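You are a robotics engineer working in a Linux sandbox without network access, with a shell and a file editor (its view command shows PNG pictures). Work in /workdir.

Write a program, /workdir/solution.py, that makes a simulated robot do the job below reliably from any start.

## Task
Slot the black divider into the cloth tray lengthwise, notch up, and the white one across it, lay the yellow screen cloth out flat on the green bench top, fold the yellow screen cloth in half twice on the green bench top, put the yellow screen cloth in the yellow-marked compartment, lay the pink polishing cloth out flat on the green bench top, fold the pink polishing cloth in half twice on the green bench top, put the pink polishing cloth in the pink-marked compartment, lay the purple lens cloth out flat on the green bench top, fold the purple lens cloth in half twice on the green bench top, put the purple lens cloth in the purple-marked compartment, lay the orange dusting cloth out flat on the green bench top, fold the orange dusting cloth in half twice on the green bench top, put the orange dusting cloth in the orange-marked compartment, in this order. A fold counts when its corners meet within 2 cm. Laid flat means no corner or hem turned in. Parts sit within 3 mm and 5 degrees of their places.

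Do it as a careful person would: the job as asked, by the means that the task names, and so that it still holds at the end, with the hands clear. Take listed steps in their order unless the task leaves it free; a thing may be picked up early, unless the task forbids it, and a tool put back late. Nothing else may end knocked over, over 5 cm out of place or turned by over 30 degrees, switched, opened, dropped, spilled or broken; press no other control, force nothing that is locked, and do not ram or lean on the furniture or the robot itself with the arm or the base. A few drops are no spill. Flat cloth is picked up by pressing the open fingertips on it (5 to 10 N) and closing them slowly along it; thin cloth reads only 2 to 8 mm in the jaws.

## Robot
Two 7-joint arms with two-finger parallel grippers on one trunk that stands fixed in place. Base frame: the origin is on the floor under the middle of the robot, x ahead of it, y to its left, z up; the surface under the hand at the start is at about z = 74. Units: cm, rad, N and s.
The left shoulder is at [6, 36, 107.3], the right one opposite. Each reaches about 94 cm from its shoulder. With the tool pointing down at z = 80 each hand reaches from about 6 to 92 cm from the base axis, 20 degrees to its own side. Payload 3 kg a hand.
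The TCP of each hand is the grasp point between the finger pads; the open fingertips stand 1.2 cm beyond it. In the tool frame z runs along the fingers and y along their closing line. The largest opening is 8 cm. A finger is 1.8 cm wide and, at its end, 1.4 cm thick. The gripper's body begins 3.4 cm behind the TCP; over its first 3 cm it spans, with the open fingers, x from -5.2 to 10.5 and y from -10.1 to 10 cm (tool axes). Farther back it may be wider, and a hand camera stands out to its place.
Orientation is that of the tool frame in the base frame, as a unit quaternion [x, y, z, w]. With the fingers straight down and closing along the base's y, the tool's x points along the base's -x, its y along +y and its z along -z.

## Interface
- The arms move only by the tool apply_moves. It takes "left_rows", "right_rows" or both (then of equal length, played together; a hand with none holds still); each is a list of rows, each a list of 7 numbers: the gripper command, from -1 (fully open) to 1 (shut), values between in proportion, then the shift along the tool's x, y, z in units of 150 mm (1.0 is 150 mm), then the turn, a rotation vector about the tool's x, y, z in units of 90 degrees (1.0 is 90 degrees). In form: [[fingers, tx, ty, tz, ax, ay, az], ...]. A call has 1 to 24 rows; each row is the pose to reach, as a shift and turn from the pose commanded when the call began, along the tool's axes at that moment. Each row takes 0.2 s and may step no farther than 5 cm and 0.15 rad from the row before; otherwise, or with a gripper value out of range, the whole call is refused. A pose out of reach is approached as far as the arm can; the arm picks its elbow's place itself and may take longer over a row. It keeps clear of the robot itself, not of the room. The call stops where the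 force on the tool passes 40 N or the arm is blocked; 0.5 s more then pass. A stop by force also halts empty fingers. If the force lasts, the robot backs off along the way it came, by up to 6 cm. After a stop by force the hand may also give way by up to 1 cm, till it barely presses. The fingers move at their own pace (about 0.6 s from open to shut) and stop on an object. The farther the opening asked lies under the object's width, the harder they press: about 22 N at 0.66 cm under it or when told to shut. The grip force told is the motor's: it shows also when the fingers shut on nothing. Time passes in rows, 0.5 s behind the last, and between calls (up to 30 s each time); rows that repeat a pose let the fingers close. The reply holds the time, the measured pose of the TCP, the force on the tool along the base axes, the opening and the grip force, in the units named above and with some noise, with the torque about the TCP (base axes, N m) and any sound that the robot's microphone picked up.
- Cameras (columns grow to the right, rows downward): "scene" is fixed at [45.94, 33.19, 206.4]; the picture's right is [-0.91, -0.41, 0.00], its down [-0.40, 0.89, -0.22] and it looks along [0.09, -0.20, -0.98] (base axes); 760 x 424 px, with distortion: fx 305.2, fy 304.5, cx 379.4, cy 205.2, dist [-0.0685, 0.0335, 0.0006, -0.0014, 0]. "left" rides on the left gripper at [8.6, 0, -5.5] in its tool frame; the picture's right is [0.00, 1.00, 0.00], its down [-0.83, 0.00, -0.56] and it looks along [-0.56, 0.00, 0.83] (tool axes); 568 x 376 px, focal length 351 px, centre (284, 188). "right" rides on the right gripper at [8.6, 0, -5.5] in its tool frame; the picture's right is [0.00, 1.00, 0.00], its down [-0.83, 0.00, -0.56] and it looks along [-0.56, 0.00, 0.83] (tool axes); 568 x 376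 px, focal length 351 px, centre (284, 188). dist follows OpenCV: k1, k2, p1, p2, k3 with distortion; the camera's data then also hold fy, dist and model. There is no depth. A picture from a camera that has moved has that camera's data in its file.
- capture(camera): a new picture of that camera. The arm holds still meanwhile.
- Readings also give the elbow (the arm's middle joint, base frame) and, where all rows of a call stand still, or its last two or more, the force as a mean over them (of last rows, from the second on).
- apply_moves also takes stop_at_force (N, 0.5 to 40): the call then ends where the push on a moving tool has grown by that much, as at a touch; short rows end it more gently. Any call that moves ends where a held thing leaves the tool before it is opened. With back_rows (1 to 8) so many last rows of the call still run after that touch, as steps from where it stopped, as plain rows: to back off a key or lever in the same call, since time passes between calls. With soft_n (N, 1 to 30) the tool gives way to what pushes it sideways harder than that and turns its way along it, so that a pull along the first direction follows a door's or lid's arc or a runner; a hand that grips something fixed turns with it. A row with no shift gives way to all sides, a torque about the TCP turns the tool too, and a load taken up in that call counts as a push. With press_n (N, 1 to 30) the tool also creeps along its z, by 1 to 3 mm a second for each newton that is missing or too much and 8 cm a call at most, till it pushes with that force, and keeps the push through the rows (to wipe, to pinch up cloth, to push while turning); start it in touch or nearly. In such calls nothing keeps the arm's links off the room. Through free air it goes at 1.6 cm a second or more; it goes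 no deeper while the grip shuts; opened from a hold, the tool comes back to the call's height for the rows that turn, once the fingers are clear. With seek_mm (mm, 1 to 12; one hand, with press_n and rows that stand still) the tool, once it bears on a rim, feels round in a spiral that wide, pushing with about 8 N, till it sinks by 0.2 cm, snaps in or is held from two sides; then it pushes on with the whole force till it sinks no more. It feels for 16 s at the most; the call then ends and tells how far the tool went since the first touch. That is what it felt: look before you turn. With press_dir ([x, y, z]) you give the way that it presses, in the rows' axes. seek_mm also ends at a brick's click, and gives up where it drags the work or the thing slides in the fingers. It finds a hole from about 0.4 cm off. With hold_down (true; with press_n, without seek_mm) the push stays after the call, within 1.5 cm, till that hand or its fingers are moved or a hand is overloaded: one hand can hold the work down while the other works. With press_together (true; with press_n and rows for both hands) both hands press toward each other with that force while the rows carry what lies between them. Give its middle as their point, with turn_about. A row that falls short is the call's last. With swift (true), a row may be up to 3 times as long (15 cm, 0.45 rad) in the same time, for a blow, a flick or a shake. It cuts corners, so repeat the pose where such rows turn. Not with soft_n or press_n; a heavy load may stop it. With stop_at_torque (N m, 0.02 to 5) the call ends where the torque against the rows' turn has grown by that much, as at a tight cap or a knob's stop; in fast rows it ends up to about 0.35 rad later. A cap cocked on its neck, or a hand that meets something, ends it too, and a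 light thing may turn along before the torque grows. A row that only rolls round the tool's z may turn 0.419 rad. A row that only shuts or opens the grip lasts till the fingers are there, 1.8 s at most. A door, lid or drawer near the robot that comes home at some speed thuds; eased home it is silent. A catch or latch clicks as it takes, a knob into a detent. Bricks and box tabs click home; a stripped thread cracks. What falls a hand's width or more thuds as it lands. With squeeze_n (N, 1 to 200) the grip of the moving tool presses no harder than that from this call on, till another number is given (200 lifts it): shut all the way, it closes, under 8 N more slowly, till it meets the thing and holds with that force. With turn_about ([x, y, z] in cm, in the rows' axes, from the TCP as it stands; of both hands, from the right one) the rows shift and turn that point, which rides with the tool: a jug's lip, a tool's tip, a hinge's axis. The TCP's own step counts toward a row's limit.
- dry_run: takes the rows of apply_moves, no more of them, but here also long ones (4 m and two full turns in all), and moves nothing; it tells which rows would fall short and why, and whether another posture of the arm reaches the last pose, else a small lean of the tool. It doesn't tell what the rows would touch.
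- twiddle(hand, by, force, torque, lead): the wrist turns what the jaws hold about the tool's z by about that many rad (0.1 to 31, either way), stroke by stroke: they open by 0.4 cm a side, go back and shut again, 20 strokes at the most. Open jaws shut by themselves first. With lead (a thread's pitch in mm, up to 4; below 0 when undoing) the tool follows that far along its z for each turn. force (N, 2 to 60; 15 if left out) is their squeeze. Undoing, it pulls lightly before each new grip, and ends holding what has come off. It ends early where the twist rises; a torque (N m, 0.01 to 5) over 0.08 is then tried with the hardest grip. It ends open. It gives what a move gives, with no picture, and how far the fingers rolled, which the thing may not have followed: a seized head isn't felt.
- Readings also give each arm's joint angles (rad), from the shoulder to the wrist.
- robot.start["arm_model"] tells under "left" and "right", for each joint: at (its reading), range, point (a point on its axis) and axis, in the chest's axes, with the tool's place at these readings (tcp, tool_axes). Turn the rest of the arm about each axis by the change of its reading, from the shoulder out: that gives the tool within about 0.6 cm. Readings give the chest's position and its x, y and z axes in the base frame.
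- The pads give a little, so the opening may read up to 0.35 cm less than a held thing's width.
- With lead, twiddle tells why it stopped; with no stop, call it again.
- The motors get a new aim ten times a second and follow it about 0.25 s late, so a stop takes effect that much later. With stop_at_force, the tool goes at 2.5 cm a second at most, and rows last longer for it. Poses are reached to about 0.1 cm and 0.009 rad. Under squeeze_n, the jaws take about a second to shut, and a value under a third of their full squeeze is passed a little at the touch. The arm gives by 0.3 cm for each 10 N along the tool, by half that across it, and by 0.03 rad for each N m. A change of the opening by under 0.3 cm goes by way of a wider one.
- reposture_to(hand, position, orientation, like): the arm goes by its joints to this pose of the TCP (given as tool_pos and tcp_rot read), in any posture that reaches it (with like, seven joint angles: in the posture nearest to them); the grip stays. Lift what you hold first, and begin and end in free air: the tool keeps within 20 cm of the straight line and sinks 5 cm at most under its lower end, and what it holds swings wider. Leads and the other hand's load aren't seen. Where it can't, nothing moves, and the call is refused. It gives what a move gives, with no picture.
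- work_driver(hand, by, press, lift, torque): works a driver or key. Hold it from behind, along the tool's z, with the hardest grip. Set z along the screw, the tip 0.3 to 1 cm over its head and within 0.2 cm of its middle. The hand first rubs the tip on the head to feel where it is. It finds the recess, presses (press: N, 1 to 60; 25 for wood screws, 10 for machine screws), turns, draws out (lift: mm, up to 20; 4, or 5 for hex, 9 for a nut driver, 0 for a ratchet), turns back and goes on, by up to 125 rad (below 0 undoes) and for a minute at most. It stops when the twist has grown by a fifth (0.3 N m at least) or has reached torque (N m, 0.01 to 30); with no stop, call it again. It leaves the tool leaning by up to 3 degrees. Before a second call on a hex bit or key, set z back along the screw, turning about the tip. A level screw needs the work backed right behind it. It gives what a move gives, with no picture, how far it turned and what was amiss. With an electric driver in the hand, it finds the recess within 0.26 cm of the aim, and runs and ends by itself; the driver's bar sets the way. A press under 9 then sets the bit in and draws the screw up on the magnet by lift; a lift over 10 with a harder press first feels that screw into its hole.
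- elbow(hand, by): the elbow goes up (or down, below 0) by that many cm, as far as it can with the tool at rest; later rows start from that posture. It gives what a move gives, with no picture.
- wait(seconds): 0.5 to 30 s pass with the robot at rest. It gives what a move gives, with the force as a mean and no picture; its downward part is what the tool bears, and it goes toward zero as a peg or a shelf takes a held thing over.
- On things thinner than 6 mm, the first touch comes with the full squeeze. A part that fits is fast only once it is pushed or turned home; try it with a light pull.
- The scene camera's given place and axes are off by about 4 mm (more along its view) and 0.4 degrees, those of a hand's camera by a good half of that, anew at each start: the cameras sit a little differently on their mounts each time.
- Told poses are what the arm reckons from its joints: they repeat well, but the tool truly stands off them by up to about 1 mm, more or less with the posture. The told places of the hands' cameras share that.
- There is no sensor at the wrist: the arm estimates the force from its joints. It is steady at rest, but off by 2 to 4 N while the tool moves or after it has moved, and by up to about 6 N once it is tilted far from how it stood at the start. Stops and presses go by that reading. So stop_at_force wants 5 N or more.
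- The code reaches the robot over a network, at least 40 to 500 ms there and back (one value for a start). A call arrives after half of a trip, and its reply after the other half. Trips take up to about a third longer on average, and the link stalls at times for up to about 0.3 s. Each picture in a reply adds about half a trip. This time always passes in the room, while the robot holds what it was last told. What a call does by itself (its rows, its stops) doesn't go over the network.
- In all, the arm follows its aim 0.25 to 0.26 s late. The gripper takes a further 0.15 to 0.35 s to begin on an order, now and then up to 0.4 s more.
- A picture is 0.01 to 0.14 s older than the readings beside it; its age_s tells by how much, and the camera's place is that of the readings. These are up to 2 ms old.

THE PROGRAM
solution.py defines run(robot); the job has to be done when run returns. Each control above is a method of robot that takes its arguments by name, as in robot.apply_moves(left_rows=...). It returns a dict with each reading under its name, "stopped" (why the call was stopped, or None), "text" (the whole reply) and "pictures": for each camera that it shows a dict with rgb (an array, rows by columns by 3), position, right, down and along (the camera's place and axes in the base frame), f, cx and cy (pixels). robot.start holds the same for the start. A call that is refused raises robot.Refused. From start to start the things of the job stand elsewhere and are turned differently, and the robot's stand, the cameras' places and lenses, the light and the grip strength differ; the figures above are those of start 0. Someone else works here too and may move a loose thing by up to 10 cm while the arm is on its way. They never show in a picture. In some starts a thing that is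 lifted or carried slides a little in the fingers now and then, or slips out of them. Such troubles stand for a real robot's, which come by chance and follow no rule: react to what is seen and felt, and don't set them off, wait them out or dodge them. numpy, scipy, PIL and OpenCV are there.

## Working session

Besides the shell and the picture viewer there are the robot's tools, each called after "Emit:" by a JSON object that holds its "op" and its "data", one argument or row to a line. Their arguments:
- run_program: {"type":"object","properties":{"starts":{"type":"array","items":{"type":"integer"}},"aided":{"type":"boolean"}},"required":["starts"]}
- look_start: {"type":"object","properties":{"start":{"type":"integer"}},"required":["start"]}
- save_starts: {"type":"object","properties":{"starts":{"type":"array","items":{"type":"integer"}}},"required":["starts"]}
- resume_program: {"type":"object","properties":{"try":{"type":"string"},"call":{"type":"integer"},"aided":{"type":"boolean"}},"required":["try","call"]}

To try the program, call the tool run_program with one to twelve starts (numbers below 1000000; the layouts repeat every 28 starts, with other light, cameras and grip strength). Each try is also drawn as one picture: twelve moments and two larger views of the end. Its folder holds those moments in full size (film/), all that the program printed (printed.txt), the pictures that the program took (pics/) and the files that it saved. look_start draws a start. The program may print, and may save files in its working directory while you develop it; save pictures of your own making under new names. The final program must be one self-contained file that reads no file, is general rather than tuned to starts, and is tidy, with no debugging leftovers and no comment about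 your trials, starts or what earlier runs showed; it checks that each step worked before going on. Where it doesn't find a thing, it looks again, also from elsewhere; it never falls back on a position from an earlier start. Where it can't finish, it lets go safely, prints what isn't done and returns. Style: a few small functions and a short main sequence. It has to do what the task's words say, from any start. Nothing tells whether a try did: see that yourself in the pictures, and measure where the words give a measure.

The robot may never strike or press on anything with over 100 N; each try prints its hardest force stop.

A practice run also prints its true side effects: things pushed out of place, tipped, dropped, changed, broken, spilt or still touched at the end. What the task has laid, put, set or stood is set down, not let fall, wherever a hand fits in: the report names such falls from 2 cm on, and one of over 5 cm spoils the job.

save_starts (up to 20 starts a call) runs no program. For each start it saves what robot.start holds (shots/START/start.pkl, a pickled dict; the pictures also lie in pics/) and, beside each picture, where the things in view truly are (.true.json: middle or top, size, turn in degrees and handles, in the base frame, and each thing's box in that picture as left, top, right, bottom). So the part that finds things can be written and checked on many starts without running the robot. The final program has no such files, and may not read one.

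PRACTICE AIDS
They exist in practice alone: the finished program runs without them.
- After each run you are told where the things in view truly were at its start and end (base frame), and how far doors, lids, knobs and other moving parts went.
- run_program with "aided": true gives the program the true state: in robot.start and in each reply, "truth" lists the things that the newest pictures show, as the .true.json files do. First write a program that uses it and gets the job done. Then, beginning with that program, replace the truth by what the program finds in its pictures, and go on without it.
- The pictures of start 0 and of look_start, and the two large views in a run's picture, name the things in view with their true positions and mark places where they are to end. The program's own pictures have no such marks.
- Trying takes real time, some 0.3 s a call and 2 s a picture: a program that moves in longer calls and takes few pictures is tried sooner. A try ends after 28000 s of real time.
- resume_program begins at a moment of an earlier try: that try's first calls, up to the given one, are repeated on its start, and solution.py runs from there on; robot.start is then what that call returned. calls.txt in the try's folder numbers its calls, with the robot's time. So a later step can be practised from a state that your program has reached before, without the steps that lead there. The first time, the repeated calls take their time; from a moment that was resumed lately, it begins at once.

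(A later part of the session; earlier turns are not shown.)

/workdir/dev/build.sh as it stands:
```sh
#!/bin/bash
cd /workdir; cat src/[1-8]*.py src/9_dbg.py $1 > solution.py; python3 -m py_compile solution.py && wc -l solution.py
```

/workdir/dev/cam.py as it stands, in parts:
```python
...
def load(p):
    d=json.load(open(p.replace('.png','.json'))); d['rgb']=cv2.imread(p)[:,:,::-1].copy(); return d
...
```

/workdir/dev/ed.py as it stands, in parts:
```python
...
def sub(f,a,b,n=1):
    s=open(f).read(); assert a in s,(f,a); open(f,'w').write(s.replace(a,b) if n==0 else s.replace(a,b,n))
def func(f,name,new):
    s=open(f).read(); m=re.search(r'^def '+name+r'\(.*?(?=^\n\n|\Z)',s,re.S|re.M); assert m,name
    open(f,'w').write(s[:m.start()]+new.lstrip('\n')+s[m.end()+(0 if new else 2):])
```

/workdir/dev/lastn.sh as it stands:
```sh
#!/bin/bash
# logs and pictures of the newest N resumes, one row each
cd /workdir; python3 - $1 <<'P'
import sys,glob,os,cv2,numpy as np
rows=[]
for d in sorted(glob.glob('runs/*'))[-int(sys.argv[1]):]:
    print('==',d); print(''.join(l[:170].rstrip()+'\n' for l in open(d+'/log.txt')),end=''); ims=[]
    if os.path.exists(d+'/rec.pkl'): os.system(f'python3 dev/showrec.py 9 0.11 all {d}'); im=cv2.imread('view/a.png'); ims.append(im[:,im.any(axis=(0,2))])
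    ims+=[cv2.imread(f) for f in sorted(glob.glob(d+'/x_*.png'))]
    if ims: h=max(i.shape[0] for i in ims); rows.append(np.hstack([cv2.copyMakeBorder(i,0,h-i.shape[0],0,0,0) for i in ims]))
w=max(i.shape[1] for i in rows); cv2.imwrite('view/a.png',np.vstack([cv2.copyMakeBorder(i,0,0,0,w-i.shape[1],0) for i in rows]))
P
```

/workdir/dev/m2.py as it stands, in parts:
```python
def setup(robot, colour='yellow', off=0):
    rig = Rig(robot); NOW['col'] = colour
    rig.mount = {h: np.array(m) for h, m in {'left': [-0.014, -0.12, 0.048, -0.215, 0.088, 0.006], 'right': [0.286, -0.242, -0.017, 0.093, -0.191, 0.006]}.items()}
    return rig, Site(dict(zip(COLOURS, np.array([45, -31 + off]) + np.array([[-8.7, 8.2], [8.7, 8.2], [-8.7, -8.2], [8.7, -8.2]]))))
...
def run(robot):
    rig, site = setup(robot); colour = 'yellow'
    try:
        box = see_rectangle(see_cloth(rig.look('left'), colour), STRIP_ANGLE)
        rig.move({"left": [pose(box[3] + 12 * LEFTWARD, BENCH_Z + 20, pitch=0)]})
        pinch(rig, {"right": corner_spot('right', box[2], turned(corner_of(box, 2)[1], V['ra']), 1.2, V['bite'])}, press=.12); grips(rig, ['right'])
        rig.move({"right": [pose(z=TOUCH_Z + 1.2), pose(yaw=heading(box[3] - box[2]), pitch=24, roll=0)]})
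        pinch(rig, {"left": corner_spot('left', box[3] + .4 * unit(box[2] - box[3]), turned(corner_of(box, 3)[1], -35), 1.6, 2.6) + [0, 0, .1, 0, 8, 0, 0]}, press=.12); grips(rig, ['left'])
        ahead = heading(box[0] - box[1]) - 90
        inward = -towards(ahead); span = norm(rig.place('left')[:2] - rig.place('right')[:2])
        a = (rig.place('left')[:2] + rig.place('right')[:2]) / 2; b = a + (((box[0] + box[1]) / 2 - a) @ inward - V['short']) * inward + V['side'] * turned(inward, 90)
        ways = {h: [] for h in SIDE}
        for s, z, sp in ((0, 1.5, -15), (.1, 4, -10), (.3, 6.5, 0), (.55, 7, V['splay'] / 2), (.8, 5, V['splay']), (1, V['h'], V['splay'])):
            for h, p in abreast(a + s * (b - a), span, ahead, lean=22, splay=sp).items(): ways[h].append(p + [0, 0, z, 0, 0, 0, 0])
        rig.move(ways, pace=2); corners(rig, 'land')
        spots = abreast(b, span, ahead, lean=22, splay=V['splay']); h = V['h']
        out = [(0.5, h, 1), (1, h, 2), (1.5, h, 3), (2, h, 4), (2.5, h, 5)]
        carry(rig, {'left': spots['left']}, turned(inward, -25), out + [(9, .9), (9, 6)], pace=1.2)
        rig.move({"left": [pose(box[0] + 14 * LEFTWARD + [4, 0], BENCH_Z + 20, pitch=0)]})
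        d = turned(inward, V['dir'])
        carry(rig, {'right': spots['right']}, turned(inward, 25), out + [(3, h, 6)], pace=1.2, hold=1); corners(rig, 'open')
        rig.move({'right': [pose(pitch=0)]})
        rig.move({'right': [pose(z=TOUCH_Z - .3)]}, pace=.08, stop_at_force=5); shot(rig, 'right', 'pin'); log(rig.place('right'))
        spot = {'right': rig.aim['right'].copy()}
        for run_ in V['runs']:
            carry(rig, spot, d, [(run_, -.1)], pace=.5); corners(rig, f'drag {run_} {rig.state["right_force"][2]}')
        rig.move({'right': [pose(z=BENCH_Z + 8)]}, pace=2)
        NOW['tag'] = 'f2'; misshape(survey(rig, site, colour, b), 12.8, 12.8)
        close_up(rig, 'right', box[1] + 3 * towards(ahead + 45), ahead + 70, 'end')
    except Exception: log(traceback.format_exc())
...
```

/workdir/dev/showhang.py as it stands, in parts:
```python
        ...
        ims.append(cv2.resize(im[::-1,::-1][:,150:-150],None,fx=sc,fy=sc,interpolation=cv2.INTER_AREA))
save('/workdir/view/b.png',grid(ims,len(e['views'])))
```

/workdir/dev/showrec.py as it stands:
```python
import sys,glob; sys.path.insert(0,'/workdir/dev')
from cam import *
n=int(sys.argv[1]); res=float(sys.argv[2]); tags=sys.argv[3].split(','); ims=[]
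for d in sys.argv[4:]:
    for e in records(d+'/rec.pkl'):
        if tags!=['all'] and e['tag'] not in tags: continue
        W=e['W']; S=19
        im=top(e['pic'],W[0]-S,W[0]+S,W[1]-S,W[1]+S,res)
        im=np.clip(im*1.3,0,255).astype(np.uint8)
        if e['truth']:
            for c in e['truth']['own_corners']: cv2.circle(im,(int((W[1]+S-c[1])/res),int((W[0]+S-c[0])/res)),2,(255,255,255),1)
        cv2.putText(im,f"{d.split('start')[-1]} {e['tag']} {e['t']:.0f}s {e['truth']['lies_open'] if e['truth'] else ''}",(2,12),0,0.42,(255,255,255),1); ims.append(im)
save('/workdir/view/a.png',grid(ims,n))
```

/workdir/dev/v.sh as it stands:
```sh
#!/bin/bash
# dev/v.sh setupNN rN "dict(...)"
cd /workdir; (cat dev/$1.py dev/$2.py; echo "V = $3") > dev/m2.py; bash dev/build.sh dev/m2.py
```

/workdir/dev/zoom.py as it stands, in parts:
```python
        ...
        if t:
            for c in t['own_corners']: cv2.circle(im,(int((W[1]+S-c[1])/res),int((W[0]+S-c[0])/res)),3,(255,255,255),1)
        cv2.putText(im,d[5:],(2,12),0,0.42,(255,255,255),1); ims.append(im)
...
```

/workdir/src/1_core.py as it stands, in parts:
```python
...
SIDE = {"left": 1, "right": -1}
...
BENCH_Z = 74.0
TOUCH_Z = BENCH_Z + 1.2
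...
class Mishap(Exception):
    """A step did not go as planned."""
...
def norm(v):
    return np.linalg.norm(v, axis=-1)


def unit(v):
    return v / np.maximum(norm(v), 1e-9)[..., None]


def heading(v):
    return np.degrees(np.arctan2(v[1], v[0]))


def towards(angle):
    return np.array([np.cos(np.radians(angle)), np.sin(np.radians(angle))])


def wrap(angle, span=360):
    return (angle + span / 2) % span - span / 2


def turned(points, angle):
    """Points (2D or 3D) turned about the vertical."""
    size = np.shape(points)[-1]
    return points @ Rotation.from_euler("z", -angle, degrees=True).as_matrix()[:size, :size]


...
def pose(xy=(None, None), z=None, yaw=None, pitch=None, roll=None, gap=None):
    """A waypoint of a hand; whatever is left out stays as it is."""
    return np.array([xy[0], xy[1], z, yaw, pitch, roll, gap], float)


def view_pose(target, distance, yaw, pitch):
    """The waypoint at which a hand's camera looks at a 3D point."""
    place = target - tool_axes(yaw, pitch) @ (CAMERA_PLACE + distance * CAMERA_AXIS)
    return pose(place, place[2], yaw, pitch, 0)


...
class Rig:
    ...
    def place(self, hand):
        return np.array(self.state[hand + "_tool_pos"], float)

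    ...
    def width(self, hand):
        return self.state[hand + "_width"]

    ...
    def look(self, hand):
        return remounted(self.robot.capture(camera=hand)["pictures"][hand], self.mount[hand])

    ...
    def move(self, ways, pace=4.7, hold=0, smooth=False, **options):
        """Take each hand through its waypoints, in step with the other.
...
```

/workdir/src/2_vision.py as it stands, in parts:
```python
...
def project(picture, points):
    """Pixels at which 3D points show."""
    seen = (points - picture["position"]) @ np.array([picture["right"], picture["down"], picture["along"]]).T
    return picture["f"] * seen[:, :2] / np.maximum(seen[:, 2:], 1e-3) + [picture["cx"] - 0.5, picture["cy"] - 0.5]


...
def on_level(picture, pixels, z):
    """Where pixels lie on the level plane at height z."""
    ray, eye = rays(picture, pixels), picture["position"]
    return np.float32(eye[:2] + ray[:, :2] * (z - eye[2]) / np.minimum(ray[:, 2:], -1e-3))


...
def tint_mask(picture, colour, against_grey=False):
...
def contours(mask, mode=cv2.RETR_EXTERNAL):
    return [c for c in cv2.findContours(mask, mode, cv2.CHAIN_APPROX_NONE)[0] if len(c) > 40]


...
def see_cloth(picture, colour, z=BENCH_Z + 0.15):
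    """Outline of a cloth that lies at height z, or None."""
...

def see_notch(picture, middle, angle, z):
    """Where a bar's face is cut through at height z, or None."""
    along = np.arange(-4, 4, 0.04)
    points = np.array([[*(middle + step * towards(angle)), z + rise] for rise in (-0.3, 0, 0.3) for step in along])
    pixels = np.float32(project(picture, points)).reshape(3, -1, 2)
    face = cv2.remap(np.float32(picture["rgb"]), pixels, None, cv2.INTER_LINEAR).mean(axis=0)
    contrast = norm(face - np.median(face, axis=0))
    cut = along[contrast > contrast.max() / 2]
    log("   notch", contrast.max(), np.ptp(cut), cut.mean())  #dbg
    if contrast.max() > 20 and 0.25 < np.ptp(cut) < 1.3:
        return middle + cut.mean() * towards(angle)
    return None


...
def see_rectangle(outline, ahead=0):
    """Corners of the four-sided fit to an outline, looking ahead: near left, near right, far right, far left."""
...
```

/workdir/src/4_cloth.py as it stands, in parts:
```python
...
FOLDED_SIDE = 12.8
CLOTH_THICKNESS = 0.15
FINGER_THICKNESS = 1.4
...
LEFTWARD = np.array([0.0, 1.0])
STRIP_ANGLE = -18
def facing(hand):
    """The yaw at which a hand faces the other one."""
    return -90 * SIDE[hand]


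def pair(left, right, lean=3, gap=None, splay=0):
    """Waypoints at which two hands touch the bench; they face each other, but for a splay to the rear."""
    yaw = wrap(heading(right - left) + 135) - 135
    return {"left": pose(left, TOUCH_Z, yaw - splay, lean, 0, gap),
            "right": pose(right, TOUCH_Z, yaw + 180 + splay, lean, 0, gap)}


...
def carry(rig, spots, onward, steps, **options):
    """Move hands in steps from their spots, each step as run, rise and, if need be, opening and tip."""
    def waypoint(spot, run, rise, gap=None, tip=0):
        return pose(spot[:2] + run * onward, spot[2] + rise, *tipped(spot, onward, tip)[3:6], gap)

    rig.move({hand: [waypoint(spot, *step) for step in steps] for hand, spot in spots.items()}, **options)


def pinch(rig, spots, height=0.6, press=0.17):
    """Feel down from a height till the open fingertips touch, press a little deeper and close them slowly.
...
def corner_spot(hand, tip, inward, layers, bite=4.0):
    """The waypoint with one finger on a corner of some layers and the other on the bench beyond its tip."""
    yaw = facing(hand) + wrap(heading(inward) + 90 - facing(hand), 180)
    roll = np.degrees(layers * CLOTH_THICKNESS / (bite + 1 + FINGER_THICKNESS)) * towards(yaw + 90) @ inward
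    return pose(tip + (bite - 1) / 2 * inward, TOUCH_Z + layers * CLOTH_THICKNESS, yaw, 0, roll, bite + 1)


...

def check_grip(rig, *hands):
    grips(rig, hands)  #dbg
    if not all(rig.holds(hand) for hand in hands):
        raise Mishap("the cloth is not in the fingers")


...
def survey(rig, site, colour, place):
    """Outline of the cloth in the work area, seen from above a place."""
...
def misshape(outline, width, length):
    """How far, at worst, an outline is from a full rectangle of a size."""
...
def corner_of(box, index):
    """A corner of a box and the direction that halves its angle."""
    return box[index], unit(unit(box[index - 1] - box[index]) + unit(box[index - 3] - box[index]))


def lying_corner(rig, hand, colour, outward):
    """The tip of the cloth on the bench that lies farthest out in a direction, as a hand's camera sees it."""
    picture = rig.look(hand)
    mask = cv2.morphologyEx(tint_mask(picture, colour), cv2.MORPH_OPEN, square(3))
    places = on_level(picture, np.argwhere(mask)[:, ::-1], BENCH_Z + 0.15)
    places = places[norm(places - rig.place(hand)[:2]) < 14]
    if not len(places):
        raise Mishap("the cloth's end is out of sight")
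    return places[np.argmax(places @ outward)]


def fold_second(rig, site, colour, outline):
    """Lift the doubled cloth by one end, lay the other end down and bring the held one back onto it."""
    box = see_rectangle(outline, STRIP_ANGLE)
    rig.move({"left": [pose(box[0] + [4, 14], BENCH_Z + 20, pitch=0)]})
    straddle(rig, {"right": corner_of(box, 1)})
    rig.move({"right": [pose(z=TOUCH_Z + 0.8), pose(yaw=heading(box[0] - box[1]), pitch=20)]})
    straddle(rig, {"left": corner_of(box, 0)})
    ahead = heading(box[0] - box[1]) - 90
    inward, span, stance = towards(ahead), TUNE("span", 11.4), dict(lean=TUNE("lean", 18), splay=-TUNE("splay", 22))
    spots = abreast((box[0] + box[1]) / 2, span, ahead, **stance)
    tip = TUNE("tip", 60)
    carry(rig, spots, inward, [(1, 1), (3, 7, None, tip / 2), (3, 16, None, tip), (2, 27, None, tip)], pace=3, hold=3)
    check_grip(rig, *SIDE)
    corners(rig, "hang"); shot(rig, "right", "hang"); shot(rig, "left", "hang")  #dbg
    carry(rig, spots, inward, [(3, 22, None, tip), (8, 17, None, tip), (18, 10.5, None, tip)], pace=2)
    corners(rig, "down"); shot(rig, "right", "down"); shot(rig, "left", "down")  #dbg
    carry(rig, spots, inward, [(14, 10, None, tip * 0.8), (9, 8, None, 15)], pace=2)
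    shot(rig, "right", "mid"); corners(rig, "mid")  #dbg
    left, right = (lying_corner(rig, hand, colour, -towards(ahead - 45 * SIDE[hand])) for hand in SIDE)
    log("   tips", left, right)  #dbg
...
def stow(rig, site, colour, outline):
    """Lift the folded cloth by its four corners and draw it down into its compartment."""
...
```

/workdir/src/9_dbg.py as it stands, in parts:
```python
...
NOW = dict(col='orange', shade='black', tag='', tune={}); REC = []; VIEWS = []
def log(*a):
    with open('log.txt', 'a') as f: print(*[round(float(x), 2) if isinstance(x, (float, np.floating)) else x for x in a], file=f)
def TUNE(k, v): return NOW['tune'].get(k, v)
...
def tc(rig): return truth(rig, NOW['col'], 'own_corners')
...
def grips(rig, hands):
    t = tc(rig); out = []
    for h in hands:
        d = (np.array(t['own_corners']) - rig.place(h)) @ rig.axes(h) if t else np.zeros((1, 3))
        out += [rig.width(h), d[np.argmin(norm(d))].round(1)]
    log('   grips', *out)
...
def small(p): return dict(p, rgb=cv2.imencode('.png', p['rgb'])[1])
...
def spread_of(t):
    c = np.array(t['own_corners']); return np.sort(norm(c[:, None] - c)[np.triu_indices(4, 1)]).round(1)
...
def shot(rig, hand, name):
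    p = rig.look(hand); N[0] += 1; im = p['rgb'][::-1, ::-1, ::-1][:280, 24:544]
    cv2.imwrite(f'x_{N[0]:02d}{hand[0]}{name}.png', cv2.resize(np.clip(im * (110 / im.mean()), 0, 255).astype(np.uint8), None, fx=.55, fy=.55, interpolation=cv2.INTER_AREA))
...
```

View /workdir/view/a.png

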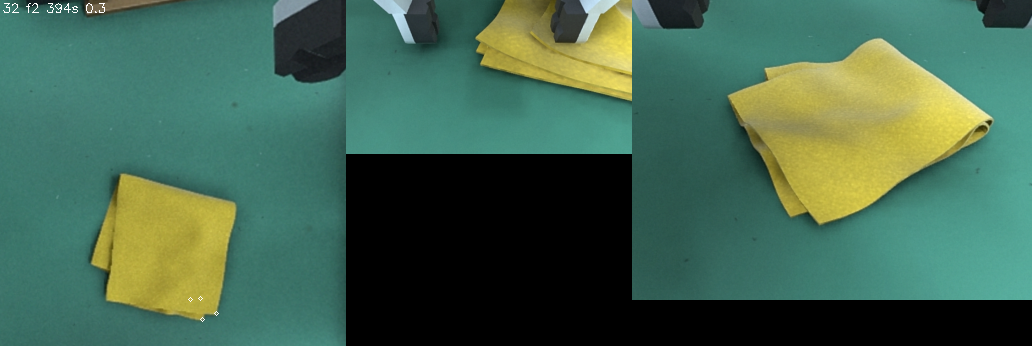

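```bash
cd /workdir && ls runs/057*/pics runs/058*/pics | grep png | tr '\n' ' '; python3 - <<'P'
import cv2,numpy as np,glob
fs=[sorted(glob.glob('runs/057*/pics/*right.png'))[-1], sorted(glob.glob('runs/058*/pics/*right.png'))[0], sorted(glob.glob('runs/058*/pics/*right.png'))[-1]]
rows=[]
for f in fs:
    im=cv2.imread(f)[::-1,::-1][:300,60:568]
    g=np.log(cv2.GaussianBlur(np.float32(im).sum(2),(0,0),1.0)+10)
    m=np.hypot(cv2.Sobel(g,-1,1,0),cv2.Sobel(g,-1,0,1))/8
    rows.append(np.vstack([im,cv2.cvtColor(np.uint8(np.clip(m*4000,0,255)),cv2.COLOR_GRAY2BGR)]))
cv2.imwrite('view/a.png',np.hstack(rows))
P
```

```text
171_left.png 183_right.png 186_left.png 192_left.png 194_right.png 171_left.png 188_right.png 198_left.png 201_right.png 
```

View /workdir/view/a.png

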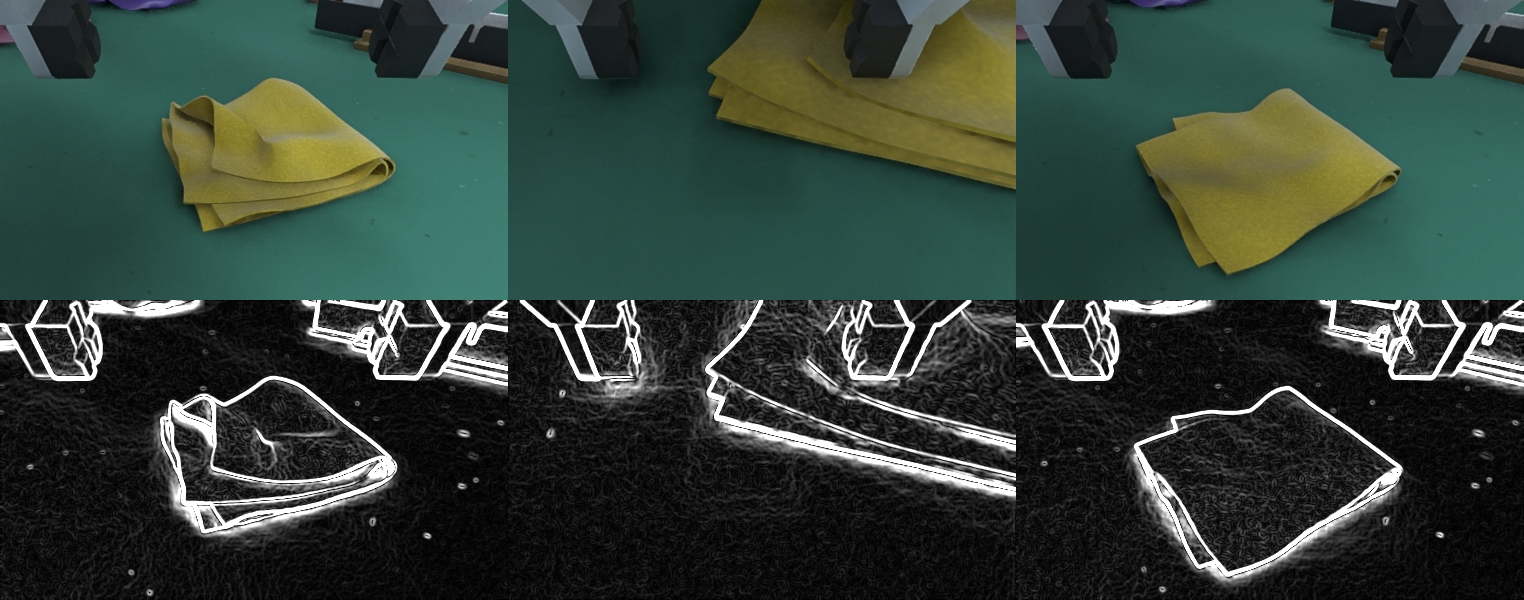

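```bash
cd /workdir && cat dev/ed.py && cat > /tmp/e.py <<'E'
exec(open('dev/ed.py').read())
sub(V,'def see_notch(','''def see_top_layer(picture, colour, z):
    """Outline of the largest patch of a cloth that no hem crosses, or None."""
    cloth = tint_mask(picture, colour)
    if not cloth.any():
        return None
    steepness = np.hypot(*np.gradient(np.log(cv2.GaussianBlur(np.float32(picture["rgb"]).sum(axis=2), (0, 0), 1.1) + 10)))
    hems = cv2.drawContours(np.zeros_like(cloth), contours(np.uint8(steepness > 3.5 * np.median(steepness[cloth > 0])), cv2.RETR_LIST), -1, 1)
    patches = contours(cv2.morphologyEx(np.uint8(cloth > hems), cv2.MORPH_OPEN, cv2.getStructuringElement(cv2.MORPH_ELLIPSE, (9, 9))))
    return on_level(picture, max(patches, key=cv2.contourArea), z) if patches else None


def see_notch(''')
func(L,'corner_spot','''def corner_spot(hand, tip, inward, layers, bite, lean=0):
    """The waypoint with one finger on a corner of some layers and the other on the bench beyond its tip."""
    yaw = facing(hand) + wrap(heading(inward) + 90 - facing(hand), 180)
    roll = np.degrees(layers * CLOTH_THICKNESS / (bite + 1 + FINGER_THICKNESS)) * towards(yaw + 90) @ inward
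    return pose(tip + (bite - 1) / 2 * inward, TOUCH_Z + layers * CLOTH_THICKNESS, yaw, lean, roll, bite + 1)
''')
sub(L,'def check_grip(','''def slide(rig, hand, start, shift, yaw):
    """Press the shut fingertips on the top layer of a cloth and draw it along."""
    rig.move({hand: [pose(start, TOUCH_Z + 4, yaw, 0, 0, 0.2), pose(z=TOUCH_Z + 1.1)]}, pace=3, hold=1)
    rig.move({hand: [pose(z=TOUCH_Z - 0.3)]}, pace=0.08, stop_at_force=5)
    z = rig.place(hand)[2] - 0.08
    rig.move({hand: [pose(z=z), pose(start + shift), pose(), pose(z=z + 1)]}, pace=0.5)
    rig.move({hand: [pose(z=z + 5)]})


def check_grip(''')
func(L,'lying_corner','''def turn_over(rig, box):
    """Lift the far end of a doubled cloth by both corners and lay it onto the near end, its hem side a little short."""
    along, across = unit(box[2] + box[3] - box[0] - box[1]), unit(box[3] - box[2])
    rig.move({"left": [pose(box[3] + 12 * LEFTWARD, BENCH_Z + 20, pitch=0)]})
    pinch(rig, {"right": corner_spot("right", *corner_of(box, 2), 1.2, TUNE("bite", 4.5))}, press=0.12)
    rig.move({"right": [pose(z=TOUCH_Z + 1.2), pose(yaw=heading(across), pitch=24, roll=0)]})
    pinch(rig, {"left": corner_spot("left", box[3] - 0.6 * across, turned(-along, 10), 1.6, 2.6, lean=8)}, 0.7, 0.12)
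    check_grip(rig, *SIDE)
    start = np.array([rig.place(hand)[:2] for hand in SIDE])
    end = box[:2] + turned(np.array([[3.1, -1.1], [4.1, 3.0]]), heading(along))
    arc = [(pair(*(start + share * (end - start)), lean=22, splay=35 * share - 15), rise)
           for share, rise in ((0, 1.5), (0.1, 4), (0.3, 6.5), (0.55, 7), (0.8, 5), (1, 1.1))]
    rig.move({hand: [spots[hand] + [0, 0, rise, 0, 0, 0, 0] for spots, rise in arc] for hand in SIDE}, pace=2)
    grips(rig, SIDE); rel(rig, "land", box[1], along)  #dbg
    carry(rig, arc[-1][0], -along, [(gap / 2, 1.1, gap) for gap in range(1, 6)] + [(2.5, 1.1), (6, 1.1), (6, 6)], pace=1.2)


def top_corner(rig, colour, near, inward):
    """The outermost corner of a folded cloth and the corner of its top layer, seen from close by."""
    rig.move({"right": [view_pose(np.append(near + 4 * inward, BENCH_Z + 1.5), 20, heading(inward), 10), pose(gap=8)]}, hold=1)
    picture = rig.look("right")
    whole, top = see_cloth(picture, colour), see_top_layer(picture, colour, BENCH_Z + 0.8)
    keep_close(rig, picture, near, inward)  #dbg
    if whole is None or top is None or cv2.contourArea(top) < 0.55 * FOLDED_SIDE ** 2:
        raise Mishap("the top layer is turned back")
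    return whole[np.argmin(whole @ inward)], top[np.argmin(top @ inward)] - 0.3 * inward


def match_corners(rig, colour, near, inward):
    """Draw the top layer of a twice folded cloth along till its corner lies on the others."""
    for _ in range(3):
        near, top = top_corner(rig, colour, near, inward)
        rel(rig, f"top {turned(top - near, 45 - heading(inward))}", near, turned(inward, -45))  #dbg
        shift = near + 0.3 * inward - top
        if norm(shift) < 0.9:
            return
        slide(rig, "right", top + 2.4 * inward, shift, heading(inward))
    raise Mishap("the corners do not meet")
''')
func(L,'fold_second','''def fold_second(rig, site, colour, outline):
    """Fold the doubled cloth end onto end; returns its new outline."""
    box = see_rectangle(outline, STRIP_ANGLE)
    turn_over(rig, box)
    rig.move({"left": [pose(box[0] + [4, 16], BENCH_Z + 22, pitch=0)]})
    match_corners(rig, colour, *corner_of(box, 1))
    NOW["tag"] = "f2"  #dbg
    outline = survey(rig, site, colour, (box[0] + box[1] + box.mean(axis=0)) / 3)
    if misshape(outline, FOLDED_SIDE, FOLDED_SIDE) > TUNE("f2", 1.5):
        raise Mishap("the second fold is uneven")
    return outline
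''')
open(D,'a').write('''
def rel(rig, tag, origin, along):
    t = tc(rig)
    if t: log('   rel', tag, turned(np.array(t['own_corners']) - [*origin, 74], -heading(along)).round(1).tolist(), spread_of(t)[-1])
def keep_close(rig, picture, near, inward):
    with open('close.pkl', 'ab') as f: pickle.dump(dict(pic=small(picture), truth=tc(rig), col=NOW['col'], near=near, inward=inward, t=rig.state['t']), f)
''')
E
python3 /tmp/e.py && cat > dev/r8.py <<'E'
def run(robot):
    rig, site = setup(robot); colour = 'yellow'; NOW['tune'].update(V)
    try:
        outline = fold_second(rig, site, colour, see_cloth(rig.look('left'), colour))
        stow(rig, site, colour, outline)
    except Exception: log(traceback.format_exc())
E
cat > dev/showclose.py <<'E'
import sys,pickle,cv2,numpy as np,os
exec(open('/workdir/src/1_core.py').read()+open('/workdir/src/2_vision.py').read())
ims=[]
for d in sys.argv[3:]:
    if not os.path.exists(d+'/close.pkl'): continue
    f=open(d+'/close.pkl','rb')
    while True:
        try: r=pickle.load(f)
        except EOFError: break
        p=dict(r['pic'],rgb=cv2.imdecode(r['pic']['rgb'],1)); im=np.ascontiguousarray(np.clip(p['rgb'][...,::-1]*(110/p['rgb'].mean()),0,255).astype(np.uint8))
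        top=see_top_layer(p,r['col'],74.8)
        if top is not None: cv2.polylines(im,[np.int32(project(p,np.c_[top,[74.8]*len(top)]).round())],True,(255,0,0),1)
        if r['truth']:
            for q in project(p,np.array(r['truth']['own_corners'])): cv2.circle(im,tuple(int(x) for x in q),3,(0,0,255),-1)
        im=cv2.resize(im[::-1,::-1][60:340,114:454],None,fx=float(sys.argv[2]),fy=float(sys.argv[2]),interpolation=cv2.INTER_AREA)
        cv2.putText(im,f"{d.split('start')[-1]} {r['t']:.0f}",(3,im.shape[0]-5),0,.45,(255,255,255)); ims.append(im)
n=min(int(sys.argv[1]),len(ims)); ims+=[ims[0]*0]*(-len(ims)%n)
cv2.imwrite('/workdir/view/b.png',np.vstack([np.hstack(ims[i:i+n]) for i in range(0,len(ims),n)]))
E
bash dev/v.sh setup32 r8 "dict(f2=3)"
```

```text
import re
C,V,T,L,M,D=['/workdir/src/'+n+'.py' for n in ('1_core','2_vision','3_tray','4_cloth','5_main','9_dbg')]
def sub(f,a,b,n=1):
    s=open(f).read(); assert a in s,(f,a); open(f,'w').write(s.replace(a,b) if n==0 else s.replace(a,b,n))
def func(f,name,new):
    s=open(f).read(); m=re.search(r'^def '+name+r'\(.*?(?=^\n\n|\Z)',s,re.S|re.M); assert m,name
    open(f,'w').write(s[:m.start()]+new.lstrip('\n')+s[m.end()+(0 if new else 2):])
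1165 solution.py
```

Emit:
{"op": "resume_program", "data": {
  "try": "046_start32",
  "call": 134,
  "aided": true
}}

```text
start 32: the program ran to its end; ended at 423 s after 39 calls; force stops 0; side effects: none; picture: runs/059_start32/film.png
truly, at the start (base frame, cm): black divider middle [68.6, 5.7, 76.5], turned -80.0 degrees; white divider middle [73.8, 6.6, 76.5], turned -80.0 degrees; yellow screen cloth middle [35.2, 27.4, 75.7], its own corners [[38.9, 26.5, 74.1], [34.3, 35.1, 74.1], [31.3, 21.8, 74.6], [36.6, 16.1, 74.2]], 22% lying open; green bench top top [63.0, 2.5, 74.0], turned 90.0 degrees; yellow-marked compartment top [36.3, -22.8, 74.4], turned -90.0 degrees; pink polishing cloth middle [37.8, 51.6, 75.8], its own corners [[39.9, 44.9, 74.1], [32.3, 53.0, 74.1], [33.4, 63.5, 74.1], [42.4, 48.2, 74.2]], 38% lying open; pink-marked compartment top [53.7, -22.8, 74.4], turned -90.0 degrees; purple lens cloth middle [59.2, 52.7, 75.5], its own corners [[61.9, 57.5, 74.1], [56.0, 63.1, 74.1], [49.4, 58.6, 75.8], [58.7, 49.1, 74.1]], 38% lying open; purple-marked compartment top [36.3, -39.2, 74.4], turned -90.0 degrees; orange dusting cloth middle [64.5, 19.1, 77.4], its own corners [[62.5, 12.9, 74.9], [57.1, 19.4, 74.1], [61.9, 18.4, 78.7], [74.6, 16.9, 77.0]], 23% lying open; orange-marked compartment top [53.7, -39.2, 74.4], turned -90.0 degrees; divider stand middle [71.2, 6.1, 75.0], turned -80.0 degrees; cloth tray middle [45.0, -31.0, 76.0], turned -90.0 degrees
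truly, at the end (base frame, cm): black divider middle [68.6, 5.8, 76.5], turned -80.0 degrees; white divider middle [73.7, 6.6, 76.5], turned -80.0 degrees; yellow screen cloth middle [38.1, -15.4, 76.7], its own corners [[29.7, -28.4, 75.2], [37.1, -21.9, 75.9], [43.8, -6.3, 74.1], [45.2, -15.1, 78.5]], 34% lying open; green bench top top [63.0, 2.5, 74.0], turned 90.0 degrees; yellow-marked compartment top [36.3, -22.8, 74.4], turned -90.0 degrees; pink polishing cloth middle [37.8, 51.6, 75.8], its own corners [[39.9, 44.9, 74.1], [32.3, 53.0, 74.1], [33.4, 63.5, 74.1], [42.4, 48.2, 74.2]], 38% lying open; pink-marked compartment top [53.7, -22.8, 74.4], turned -90.0 degrees; purple lens cloth middle [59.2, 52.7, 75.5], its own corners [[61.9, 57.5, 74.1], [56.0, 63.1, 74.1], [49.4, 58.6, 75.8], [58.7, 49.1, 74.1]], 38% lying open; purple-marked compartment top [36.3, -39.2, 74.4], turned -90.0 degrees; orange dusting cloth middle [84.3, 33.4, 76.1], its own corners [[79.6, 31.6, 74.1], [77.7, 32.6, 74.1], [78.4, 37.2, 74.2], [85.6, 31.7, 74.1]], 25% lying open; orange-marked compartment top [53.7, -39.2, 74.4], turned -90.0 degrees; cloth tray middle [45.0, -31.0, 76.0], turned -90.0 degrees
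```

```bash
cd /workdir && bash dev/lastn.sh 1; python3 dev/showclose.py 4 1 runs/059*; python3 - <<'P'
import cv2,numpy as np
a,b=cv2.imread('view/a.png'),cv2.imread('view/b.png'); w=max(a.shape[1],b.shape[1])
cv2.imwrite('view/a.png',np.vstack([cv2.copyMakeBorder(i,0,0,0,w-i.shape[1],0) for i in (a,b)]))
P
```

```text
== runs/059_start32
   pinch 352.3 0 [75.33] [(2.0, 0.29)]
   pinch 362.4 0 [75.5] [(4.0, 0.23)]
   grips 0.23 [-8.1 -1.9  1.4] 0.29 [ 0.1 -0.1  0.5]
   grips 0.23 [-6.7  3.   4.1] 0.29 [ 0.2 -0.1  0.4]
   rel land [[4.2, 3.1, 2.0], [4.2, 3.2, 1.3], [0.6, 0.1, 0.1], [1.5, -0.5, 0.6]] 5.0
   rel top [2.69 1.52] [[-0.2, -0.3, 0.5], [1.6, 2.6, 1.7], [1.1, -0.8, 0.1], [2.0, -1.2, 0.4]] 4.0
   rel top [-0.43 -0.35] [[-0.1, -0.0, 0.3], [0.7, 1.7, 1.5], [2.2, 0.3, 0.1], [2.7, -0.3, 0.1]] 3.2
   elbow 388.9 2.5 left [-0.038, -0.213, 0.808] [0.583, -0.148, 0.229] 0.02 None
 survey yellow f2 t 391.4 area 165 (0.28, 76.1) [0.9 2.3 2.3 2.5 2.9 3.2]
  shape [12.46 13.5  12.76 12.82] blunt 0.52 ragged 0.37
   marks {'yellow': array([ 36.24, -22.75]), 'pink': array([ 53.66, -22.75]), 'purple': array([ 36.24, -39.16]), 'orange': array([ 53.66, -39.17])}
   pinch 407.1 0 [75.17] [(0.2, 0.26)]
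   grips 0.26 [-1.1 -0.3  1. ]
   grips 0.26 [ 1.6  0.1 -0.4]
   corners up [[37.1, 7.2, 96.6], [41.8, 8.4, 98.6], [41.0, 4.2, 74.3], [38.8, 2.9, 76.3]]
   grips 0.26 [ 1.6  0.  -0.5]
   corners in [[30.4, -28.7, 76.9], [37.8, -21.6, 76.9], [43.8, -6.3, 74.1], [45.2, -15.1, 78.5]]
 survey yellow in t 422.6 area 249 (0.34, 80.3) [ 9.9  9.9 10.9 17.1 20.7 26.2]
   corners stowed [[29.7, -28.4, 75.2], [37.1, -21.9, 75.9], [43.8, -6.3, 74.1], [45.2, -15.1, 78.5]]
Traceback (most recent call last):
  File "solution.py", line 1163, in run
    stow(rig, site, colour, outline)
    ~~~~^^^^^^^^^^^^^^^^^^^^^^^^^^^^
  File "solution.py", line 1029, in stow
    raise Mishap("the cloth does not lie folded in its compartment")
<run_path>.Mishap: the cloth does not lie folded in its compartment
```

View /workdir/view/a.png

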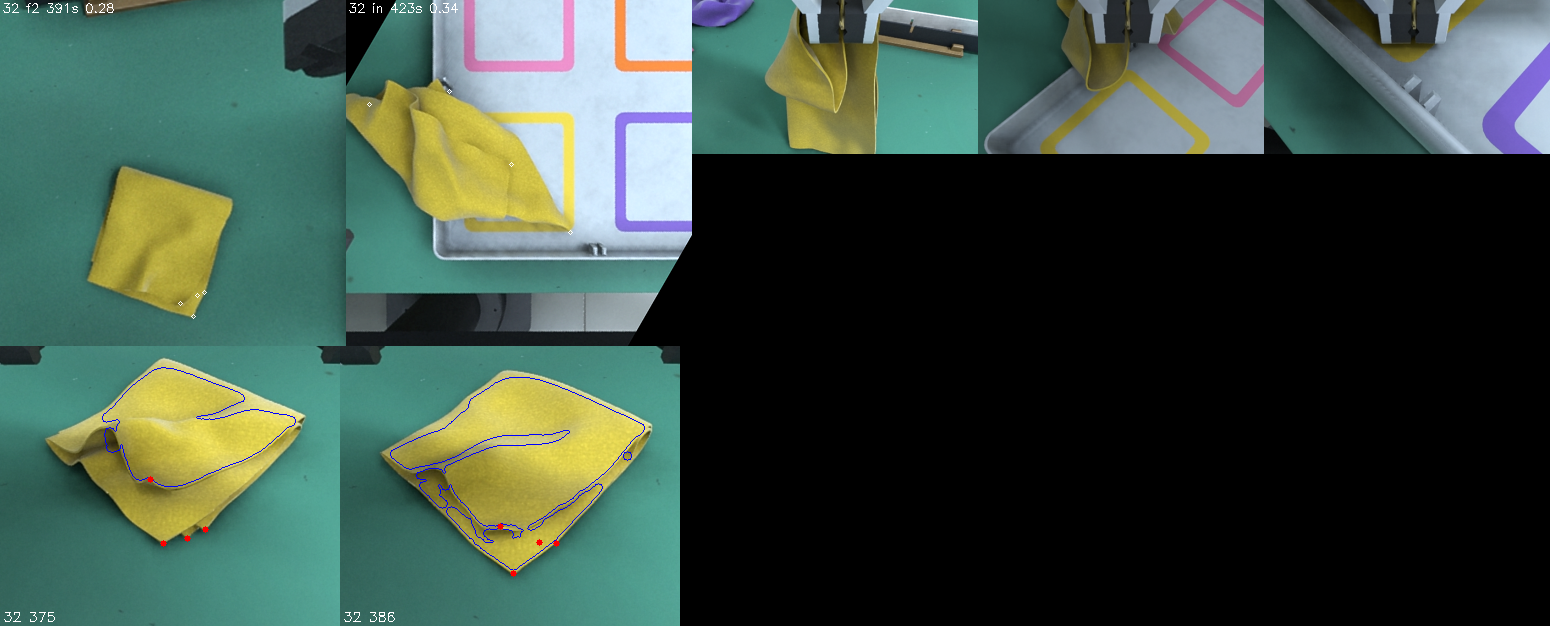

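```bash
cd /workdir; python3 - <<'P'
import cv2,numpy as np,pickle
f=open('runs/059_start32/close.pkl','rb'); ims=[]
for i in range(2):
    r=pickle.load(f); im=cv2.imdecode(r['pic']['rgb'],1)[::-1,::-1,::-1][120:300,170:370]
    ims.append(cv2.resize(np.clip(im*(125/im.mean()),0,255).astype(np.uint8),None,fx=3.5,fy=3.5,interpolation=cv2.INTER_CUBIC))
cv2.imwrite('view/a.png',np.hstack(ims))
P
grep -n "grasp\|Grip\|grip" runs/059_start32/calls.txt | head -3; sed -n 1,12p runs/059_start32/trace.txt | cut -c1-200
```

```text
342.5 l [ 62.03  20.76  94.04 -90.16   0.08  -0.24   8.01] F[-0.3  1.9 -0.8] q[ 0.67  0.28 -0.41  2.08  0.16  0.81 -1.42] {} 
345.0 r [57.72 -1.74 76.01 28.24  0.28  1.58  5.46] F[-0.9 -0.2  1.4] q[ 0.08  0.81  0.5   1.88 -0.6   0.6   0.46] {} 
348.1 r [57.73 -1.76 75.33 28.24  0.28  1.58  5.46] F[-0.6  0.3  2.6] q[ 0.09  0.82  0.49  1.87 -0.6   0.59  0.46] {'stop_at_force': 5} stopped in row 12 (right hand): the force on the tool changed by
352.3 r [56.46  0.53 75.38 28.54 -0.36  6.95  0.29] F[ 2.  -0.8  2. ] q[ 0.05  0.85  0.55  1.87 -0.54  0.58  0.41] {} 
354.6 r [56.49  0.61 76.29 73.81 24.18 -0.11  0.29] F[-0.3 -0.4  0.4] q[-0.14  0.91  0.63  2.02 -0.88  0.16 -0.2 ] {} 
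356.6 l [ 61.02   8.36  76.07 -97.38   7.73  -2.68   3.61] F[-0.4  1.1 -0.1] q[ 0.61  0.72 -0.16  1.9   0.47  0.58 -1.62] {} 
359.2 l [ 61.12   8.31  75.5  -97.38   7.73  -2.68   3.61] F[-1.1  1.5  1.4] q[ 0.61  0.73 -0.16  1.89  0.47  0.57 -1.62] {'stop_at_force': 5} stopped in row 10 (left hand): the force on the tool chan
362.4 l [ 59.66   8.54  75.81 -97.06   8.18  -6.01   0.23] F[ 2.6 -0.7  4. ] q[ 0.6   0.71 -0.15  1.91  0.47  0.63 -1.61] {} 
366.6 l [  40.86   14.29   76.53 -125.29   22.42   -0.57    0.23] F[ 1.2 -0.7  5.3] q[ 0.31  0.38  0.2   2.53  0.84  0.43 -2.49] r [38.72  6.07 76.47 94.26 22.1  -0.25  0.29] F[1.9 1.7 3.8] q[ 0.09  0
370.0 l [  35.14   15.94   80.95 -126.15   22.28   -0.19    5.02] F[-3.2 -0.3  0.4] q[ 0.27  0.13  0.28  2.75  0.89  0.46 -2.49] r [33.02  7.75 81.03 94.55 21.63  0.37  5.02] F[-1.3  0.4 -1.6] q[ 0.07
371.5 l [  42.33   32.09   96.05 -125.59    0.2    -0.1     5.02] F[-1.7  0.5 -1.3] q[-0.01 -0.38  0.13  2.79  0.07  0.74 -2.14] {} 
374.7 r [33.4   4.16 85.98 25.73 10.18  0.26  8.01] F[ 0.   0.5 -0.4] q[ 0.5   0.2   0.42  2.52 -0.54  0.31  0.96] {} 
```

View /workdir/view/a.png

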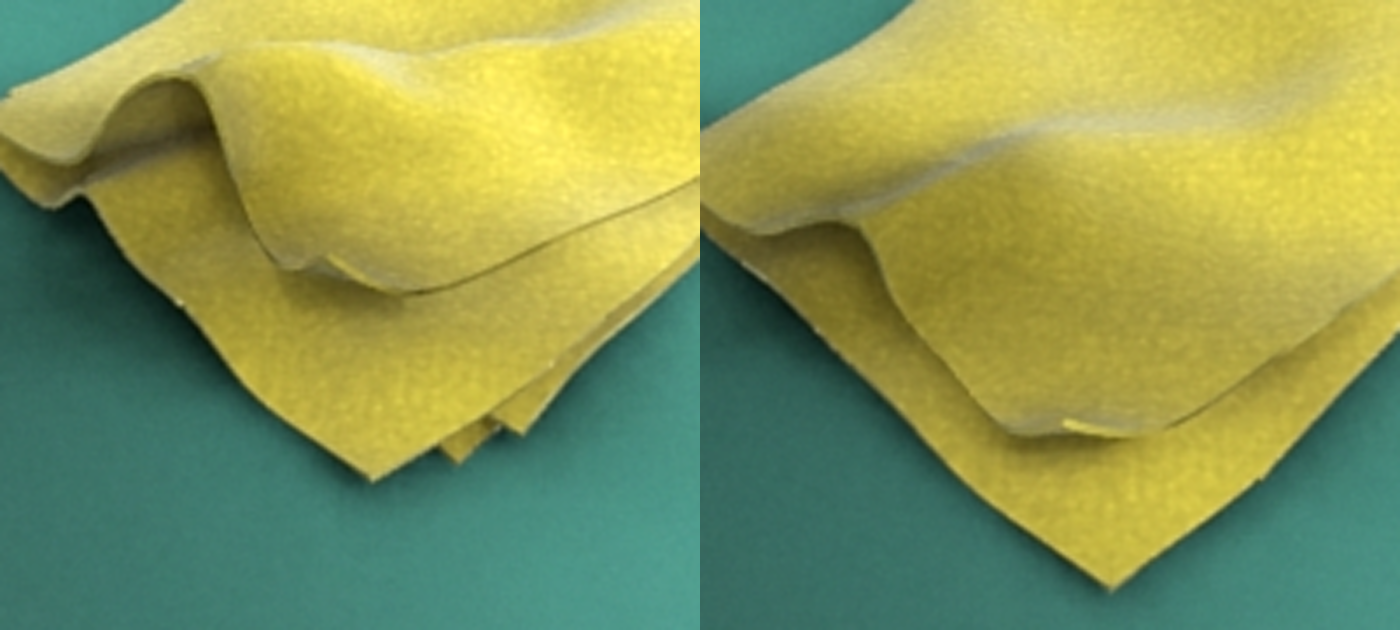

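```bash
cd /workdir && cat > dev/r9.py <<'E'
def run(robot):
    rig, site = setup(robot); colour = 'yellow'
    try:
        for ang, inset, push, roll in V:
            box = see_rectangle(see_cloth(rig.look('left'), colour), STRIP_ANGLE)
            along, across = unit(box[2] - box[1]), unit(box[3] - box[2]); d = turned(-along, -ang); tip = box[2] + inset * across
            def show(tag):
                c = np.array(tc(rig)['own_corners']); c = c[norm(c[:, :2] - tip) < 12]
                log('   ', tag, turned(c - [*tip, 74], -heading(d)).round(1).tolist(), rig.width('right'), rig.state['right_force'][2])
            spot = {'right': pose(tip + 3.5 * d, TOUCH_Z, heading(d) - 90, 0, roll, 7)}
            carry(rig, spot, d, [(-.8, 8), (-.8, 1.5), (-.8, .7)]); rig.move({'right': [pose(z=TOUCH_Z - .3)]}, pace=.08, stop_at_force=5)
            spot['right'][2] = rig.place('right')[2] - .08; log(ang, inset, push, roll, spot['right'][2]); show('down')
            carry(rig, spot, d, [(-.8, 0), (push, 0), (push + .15, .4), (push + .4, 1)], pace=.2); show('h1')
            carry(rig, spot, d, [(push + 1, 2), (push + 2, 3), (push + 3, 3.6)], pace=.4); show('h3.6'); shot(rig, 'right', 'up')
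            carry(rig, spot, d, [(push + 3.3, 2.2)], pace=.4); show('dip')
            carry(rig, spot, d, [(push + 3.3 - (7 - g) / 2, 2.2, g) for g in (6, 5, 4, 3, 2, 1, .03)], hold=2); show('shut'); shot(rig, 'right', 'shut')
            carry(rig, spot, d, [(-2.5, 1), (-2.5, 1, 3), (-2.5, 1, 7), (-2.5, 1), (-3.5, 1), (-3.5, 8)], pace=1.5)
            rig.move({'right': [pose(site.work - [5, 24], BENCH_Z + 16)]})
    except Exception: log(traceback.format_exc())
E
bash dev/v.sh setup32 r9 "[(0,.9,.8,1.7),(45,0,.8,1.7),(25,1.2,1.0,1.0)]"
```

```text
1178 solution.py
```

Emit:
{"op": "resume_program", "data": {
  "try": "046_start32",
  "call": 134,
  "aided": true
}}

```text
start 32: the program ran to its end; ended at 403 s after 33 calls; force stops 0; side effects: none; picture: runs/060_start32/film.png
truly, at the start (base frame, cm): black divider middle [68.6, 5.7, 76.5], turned -80.0 degrees; white divider middle [73.8, 6.6, 76.5], turned -80.0 degrees; yellow screen cloth middle [35.2, 27.4, 75.7], its own corners [[38.9, 26.5, 74.1], [34.3, 35.1, 74.1], [31.3, 21.8, 74.6], [36.6, 16.1, 74.2]], 22% lying open; green bench top top [63.0, 2.5, 74.0], turned 90.0 degrees; yellow-marked compartment top [36.3, -22.8, 74.4], turned -90.0 degrees; pink polishing cloth middle [37.8, 51.6, 75.8], its own corners [[39.9, 44.9, 74.1], [32.3, 53.0, 74.1], [33.4, 63.5, 74.1], [42.4, 48.2, 74.2]], 38% lying open; pink-marked compartment top [53.7, -22.8, 74.4], turned -90.0 degrees; purple lens cloth middle [59.2, 52.7, 75.5], its own corners [[61.9, 57.5, 74.1], [56.0, 63.1, 74.1], [49.4, 58.6, 75.8], [58.7, 49.1, 74.1]], 38% lying open; purple-marked compartment top [36.3, -39.2, 74.4], turned -90.0 degrees; orange dusting cloth middle [64.5, 19.1, 77.4], its own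 corners [[62.5, 12.9, 74.9], [57.1, 19.4, 74.1], [61.9, 18.4, 78.7], [74.6, 16.9, 77.0]], 23% lying open; orange-marked compartment top [53.7, -39.2, 74.4], turned -90.0 degrees; divider stand middle [71.2, 6.1, 75.0], turned -80.0 degrees; cloth tray middle [45.0, -31.0, 76.0], turned -90.0 degrees
truly, at the end (base frame, cm): black divider middle [68.6, 5.7, 76.5], turned -80.0 degrees; white divider middle [73.8, 6.6, 76.5], turned -80.0 degrees; yellow screen cloth middle [47.6, 6.4, 74.4], its own corners [[54.4, -1.9, 74.4], [57.5, -2.5, 75.0], [34.1, 5.1, 74.1], [34.6, 4.8, 75.1]], 50% lying open; green bench top top [63.0, 2.5, 74.0], turned 90.0 degrees; pink polishing cloth middle [37.8, 51.6, 75.8], its own corners [[39.9, 44.9, 74.1], [32.3, 53.0, 74.1], [33.4, 63.5, 74.1], [42.4, 48.2, 74.2]], 38% lying open; pink-marked compartment top [53.7, -22.8, 74.4], turned -90.0 degrees; purple lens cloth middle [59.2, 52.7, 75.5], its own corners [[61.9, 57.5, 74.1], [56.0, 63.1, 74.1], [49.4, 58.6, 75.8], [58.7, 49.1, 74.1]], 38% lying open; orange dusting cloth middle [84.3, 33.4, 76.1], its own corners [[79.6, 31.6, 74.1], [77.7, 32.6, 74.1], [78.4, 37.2, 74.2], [85.6, 31.7, 74.1]], 25% lying open; cloth tray middle [45.0, -31.0, 76.0], turned -90.0 degrees; divider stand middle [71.2, 6.1, 75.0], turned -80.0 degrees
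```

```bash
cd /workdir && bash dev/lastn.sh 1
```

```text
== runs/060_start32
0 0.9 0.8 1.7 75.25
    down [[0.0, 0.8, 0.3], [0.6, 0.8, 0.1]] 8.01 1.3
    h1 [[1.9, 2.0, 0.4], [0.8, 0.8, 1.0]] 8.01 -2.1
    h3.6 [[1.9, 2.0, 0.4], [0.6, 0.8, 0.4]] 8.01 0.0
    dip [[1.9, 2.0, 0.4], [0.6, 0.8, 0.4]] 8.01 1.3
    shut [[1.9, 2.0, 0.4], [0.6, 0.8, 0.4]] 0.0 0.6
45 0 0.8 1.7 75.2
    down [[0.4, 1.0, 0.5], [0.5, -0.8, 0.4]] 6.99 1.0
    h1 [[1.4, 0.4, 0.6], [1.4, -0.9, 1.4]] 6.99 -0.9
    h3.6 [[1.3, 0.5, 0.4], [0.8, -0.7, 0.8]] 6.99 0.8
    dip [[1.3, 0.5, 0.4], [0.8, -0.7, 0.8]] 6.99 2.8
    shut [[1.3, 0.5, 0.4], [0.8, -0.7, 0.8]] 0.0 -0.3
25 1.2 1.0 1.0 75.24
    down [[0.5, 1.8, 0.4], [-0.4, 0.9, 0.8]] 6.99 2.2
    h1 [[1.8, 2.4, 0.5], [1.9, 0.9, 2.1]] 6.99 -1.3
    h3.6 [[1.8, 2.6, 0.5], [0.0, 0.8, 1.0]] 6.99 0.2
    dip [[1.8, 2.6, 0.5], [0.0, 0.8, 1.0]] 6.99 2.7
    shut [[1.8, 2.6, 0.5], [0.0, 0.8, 1.0]] 0.0 -0.4
```

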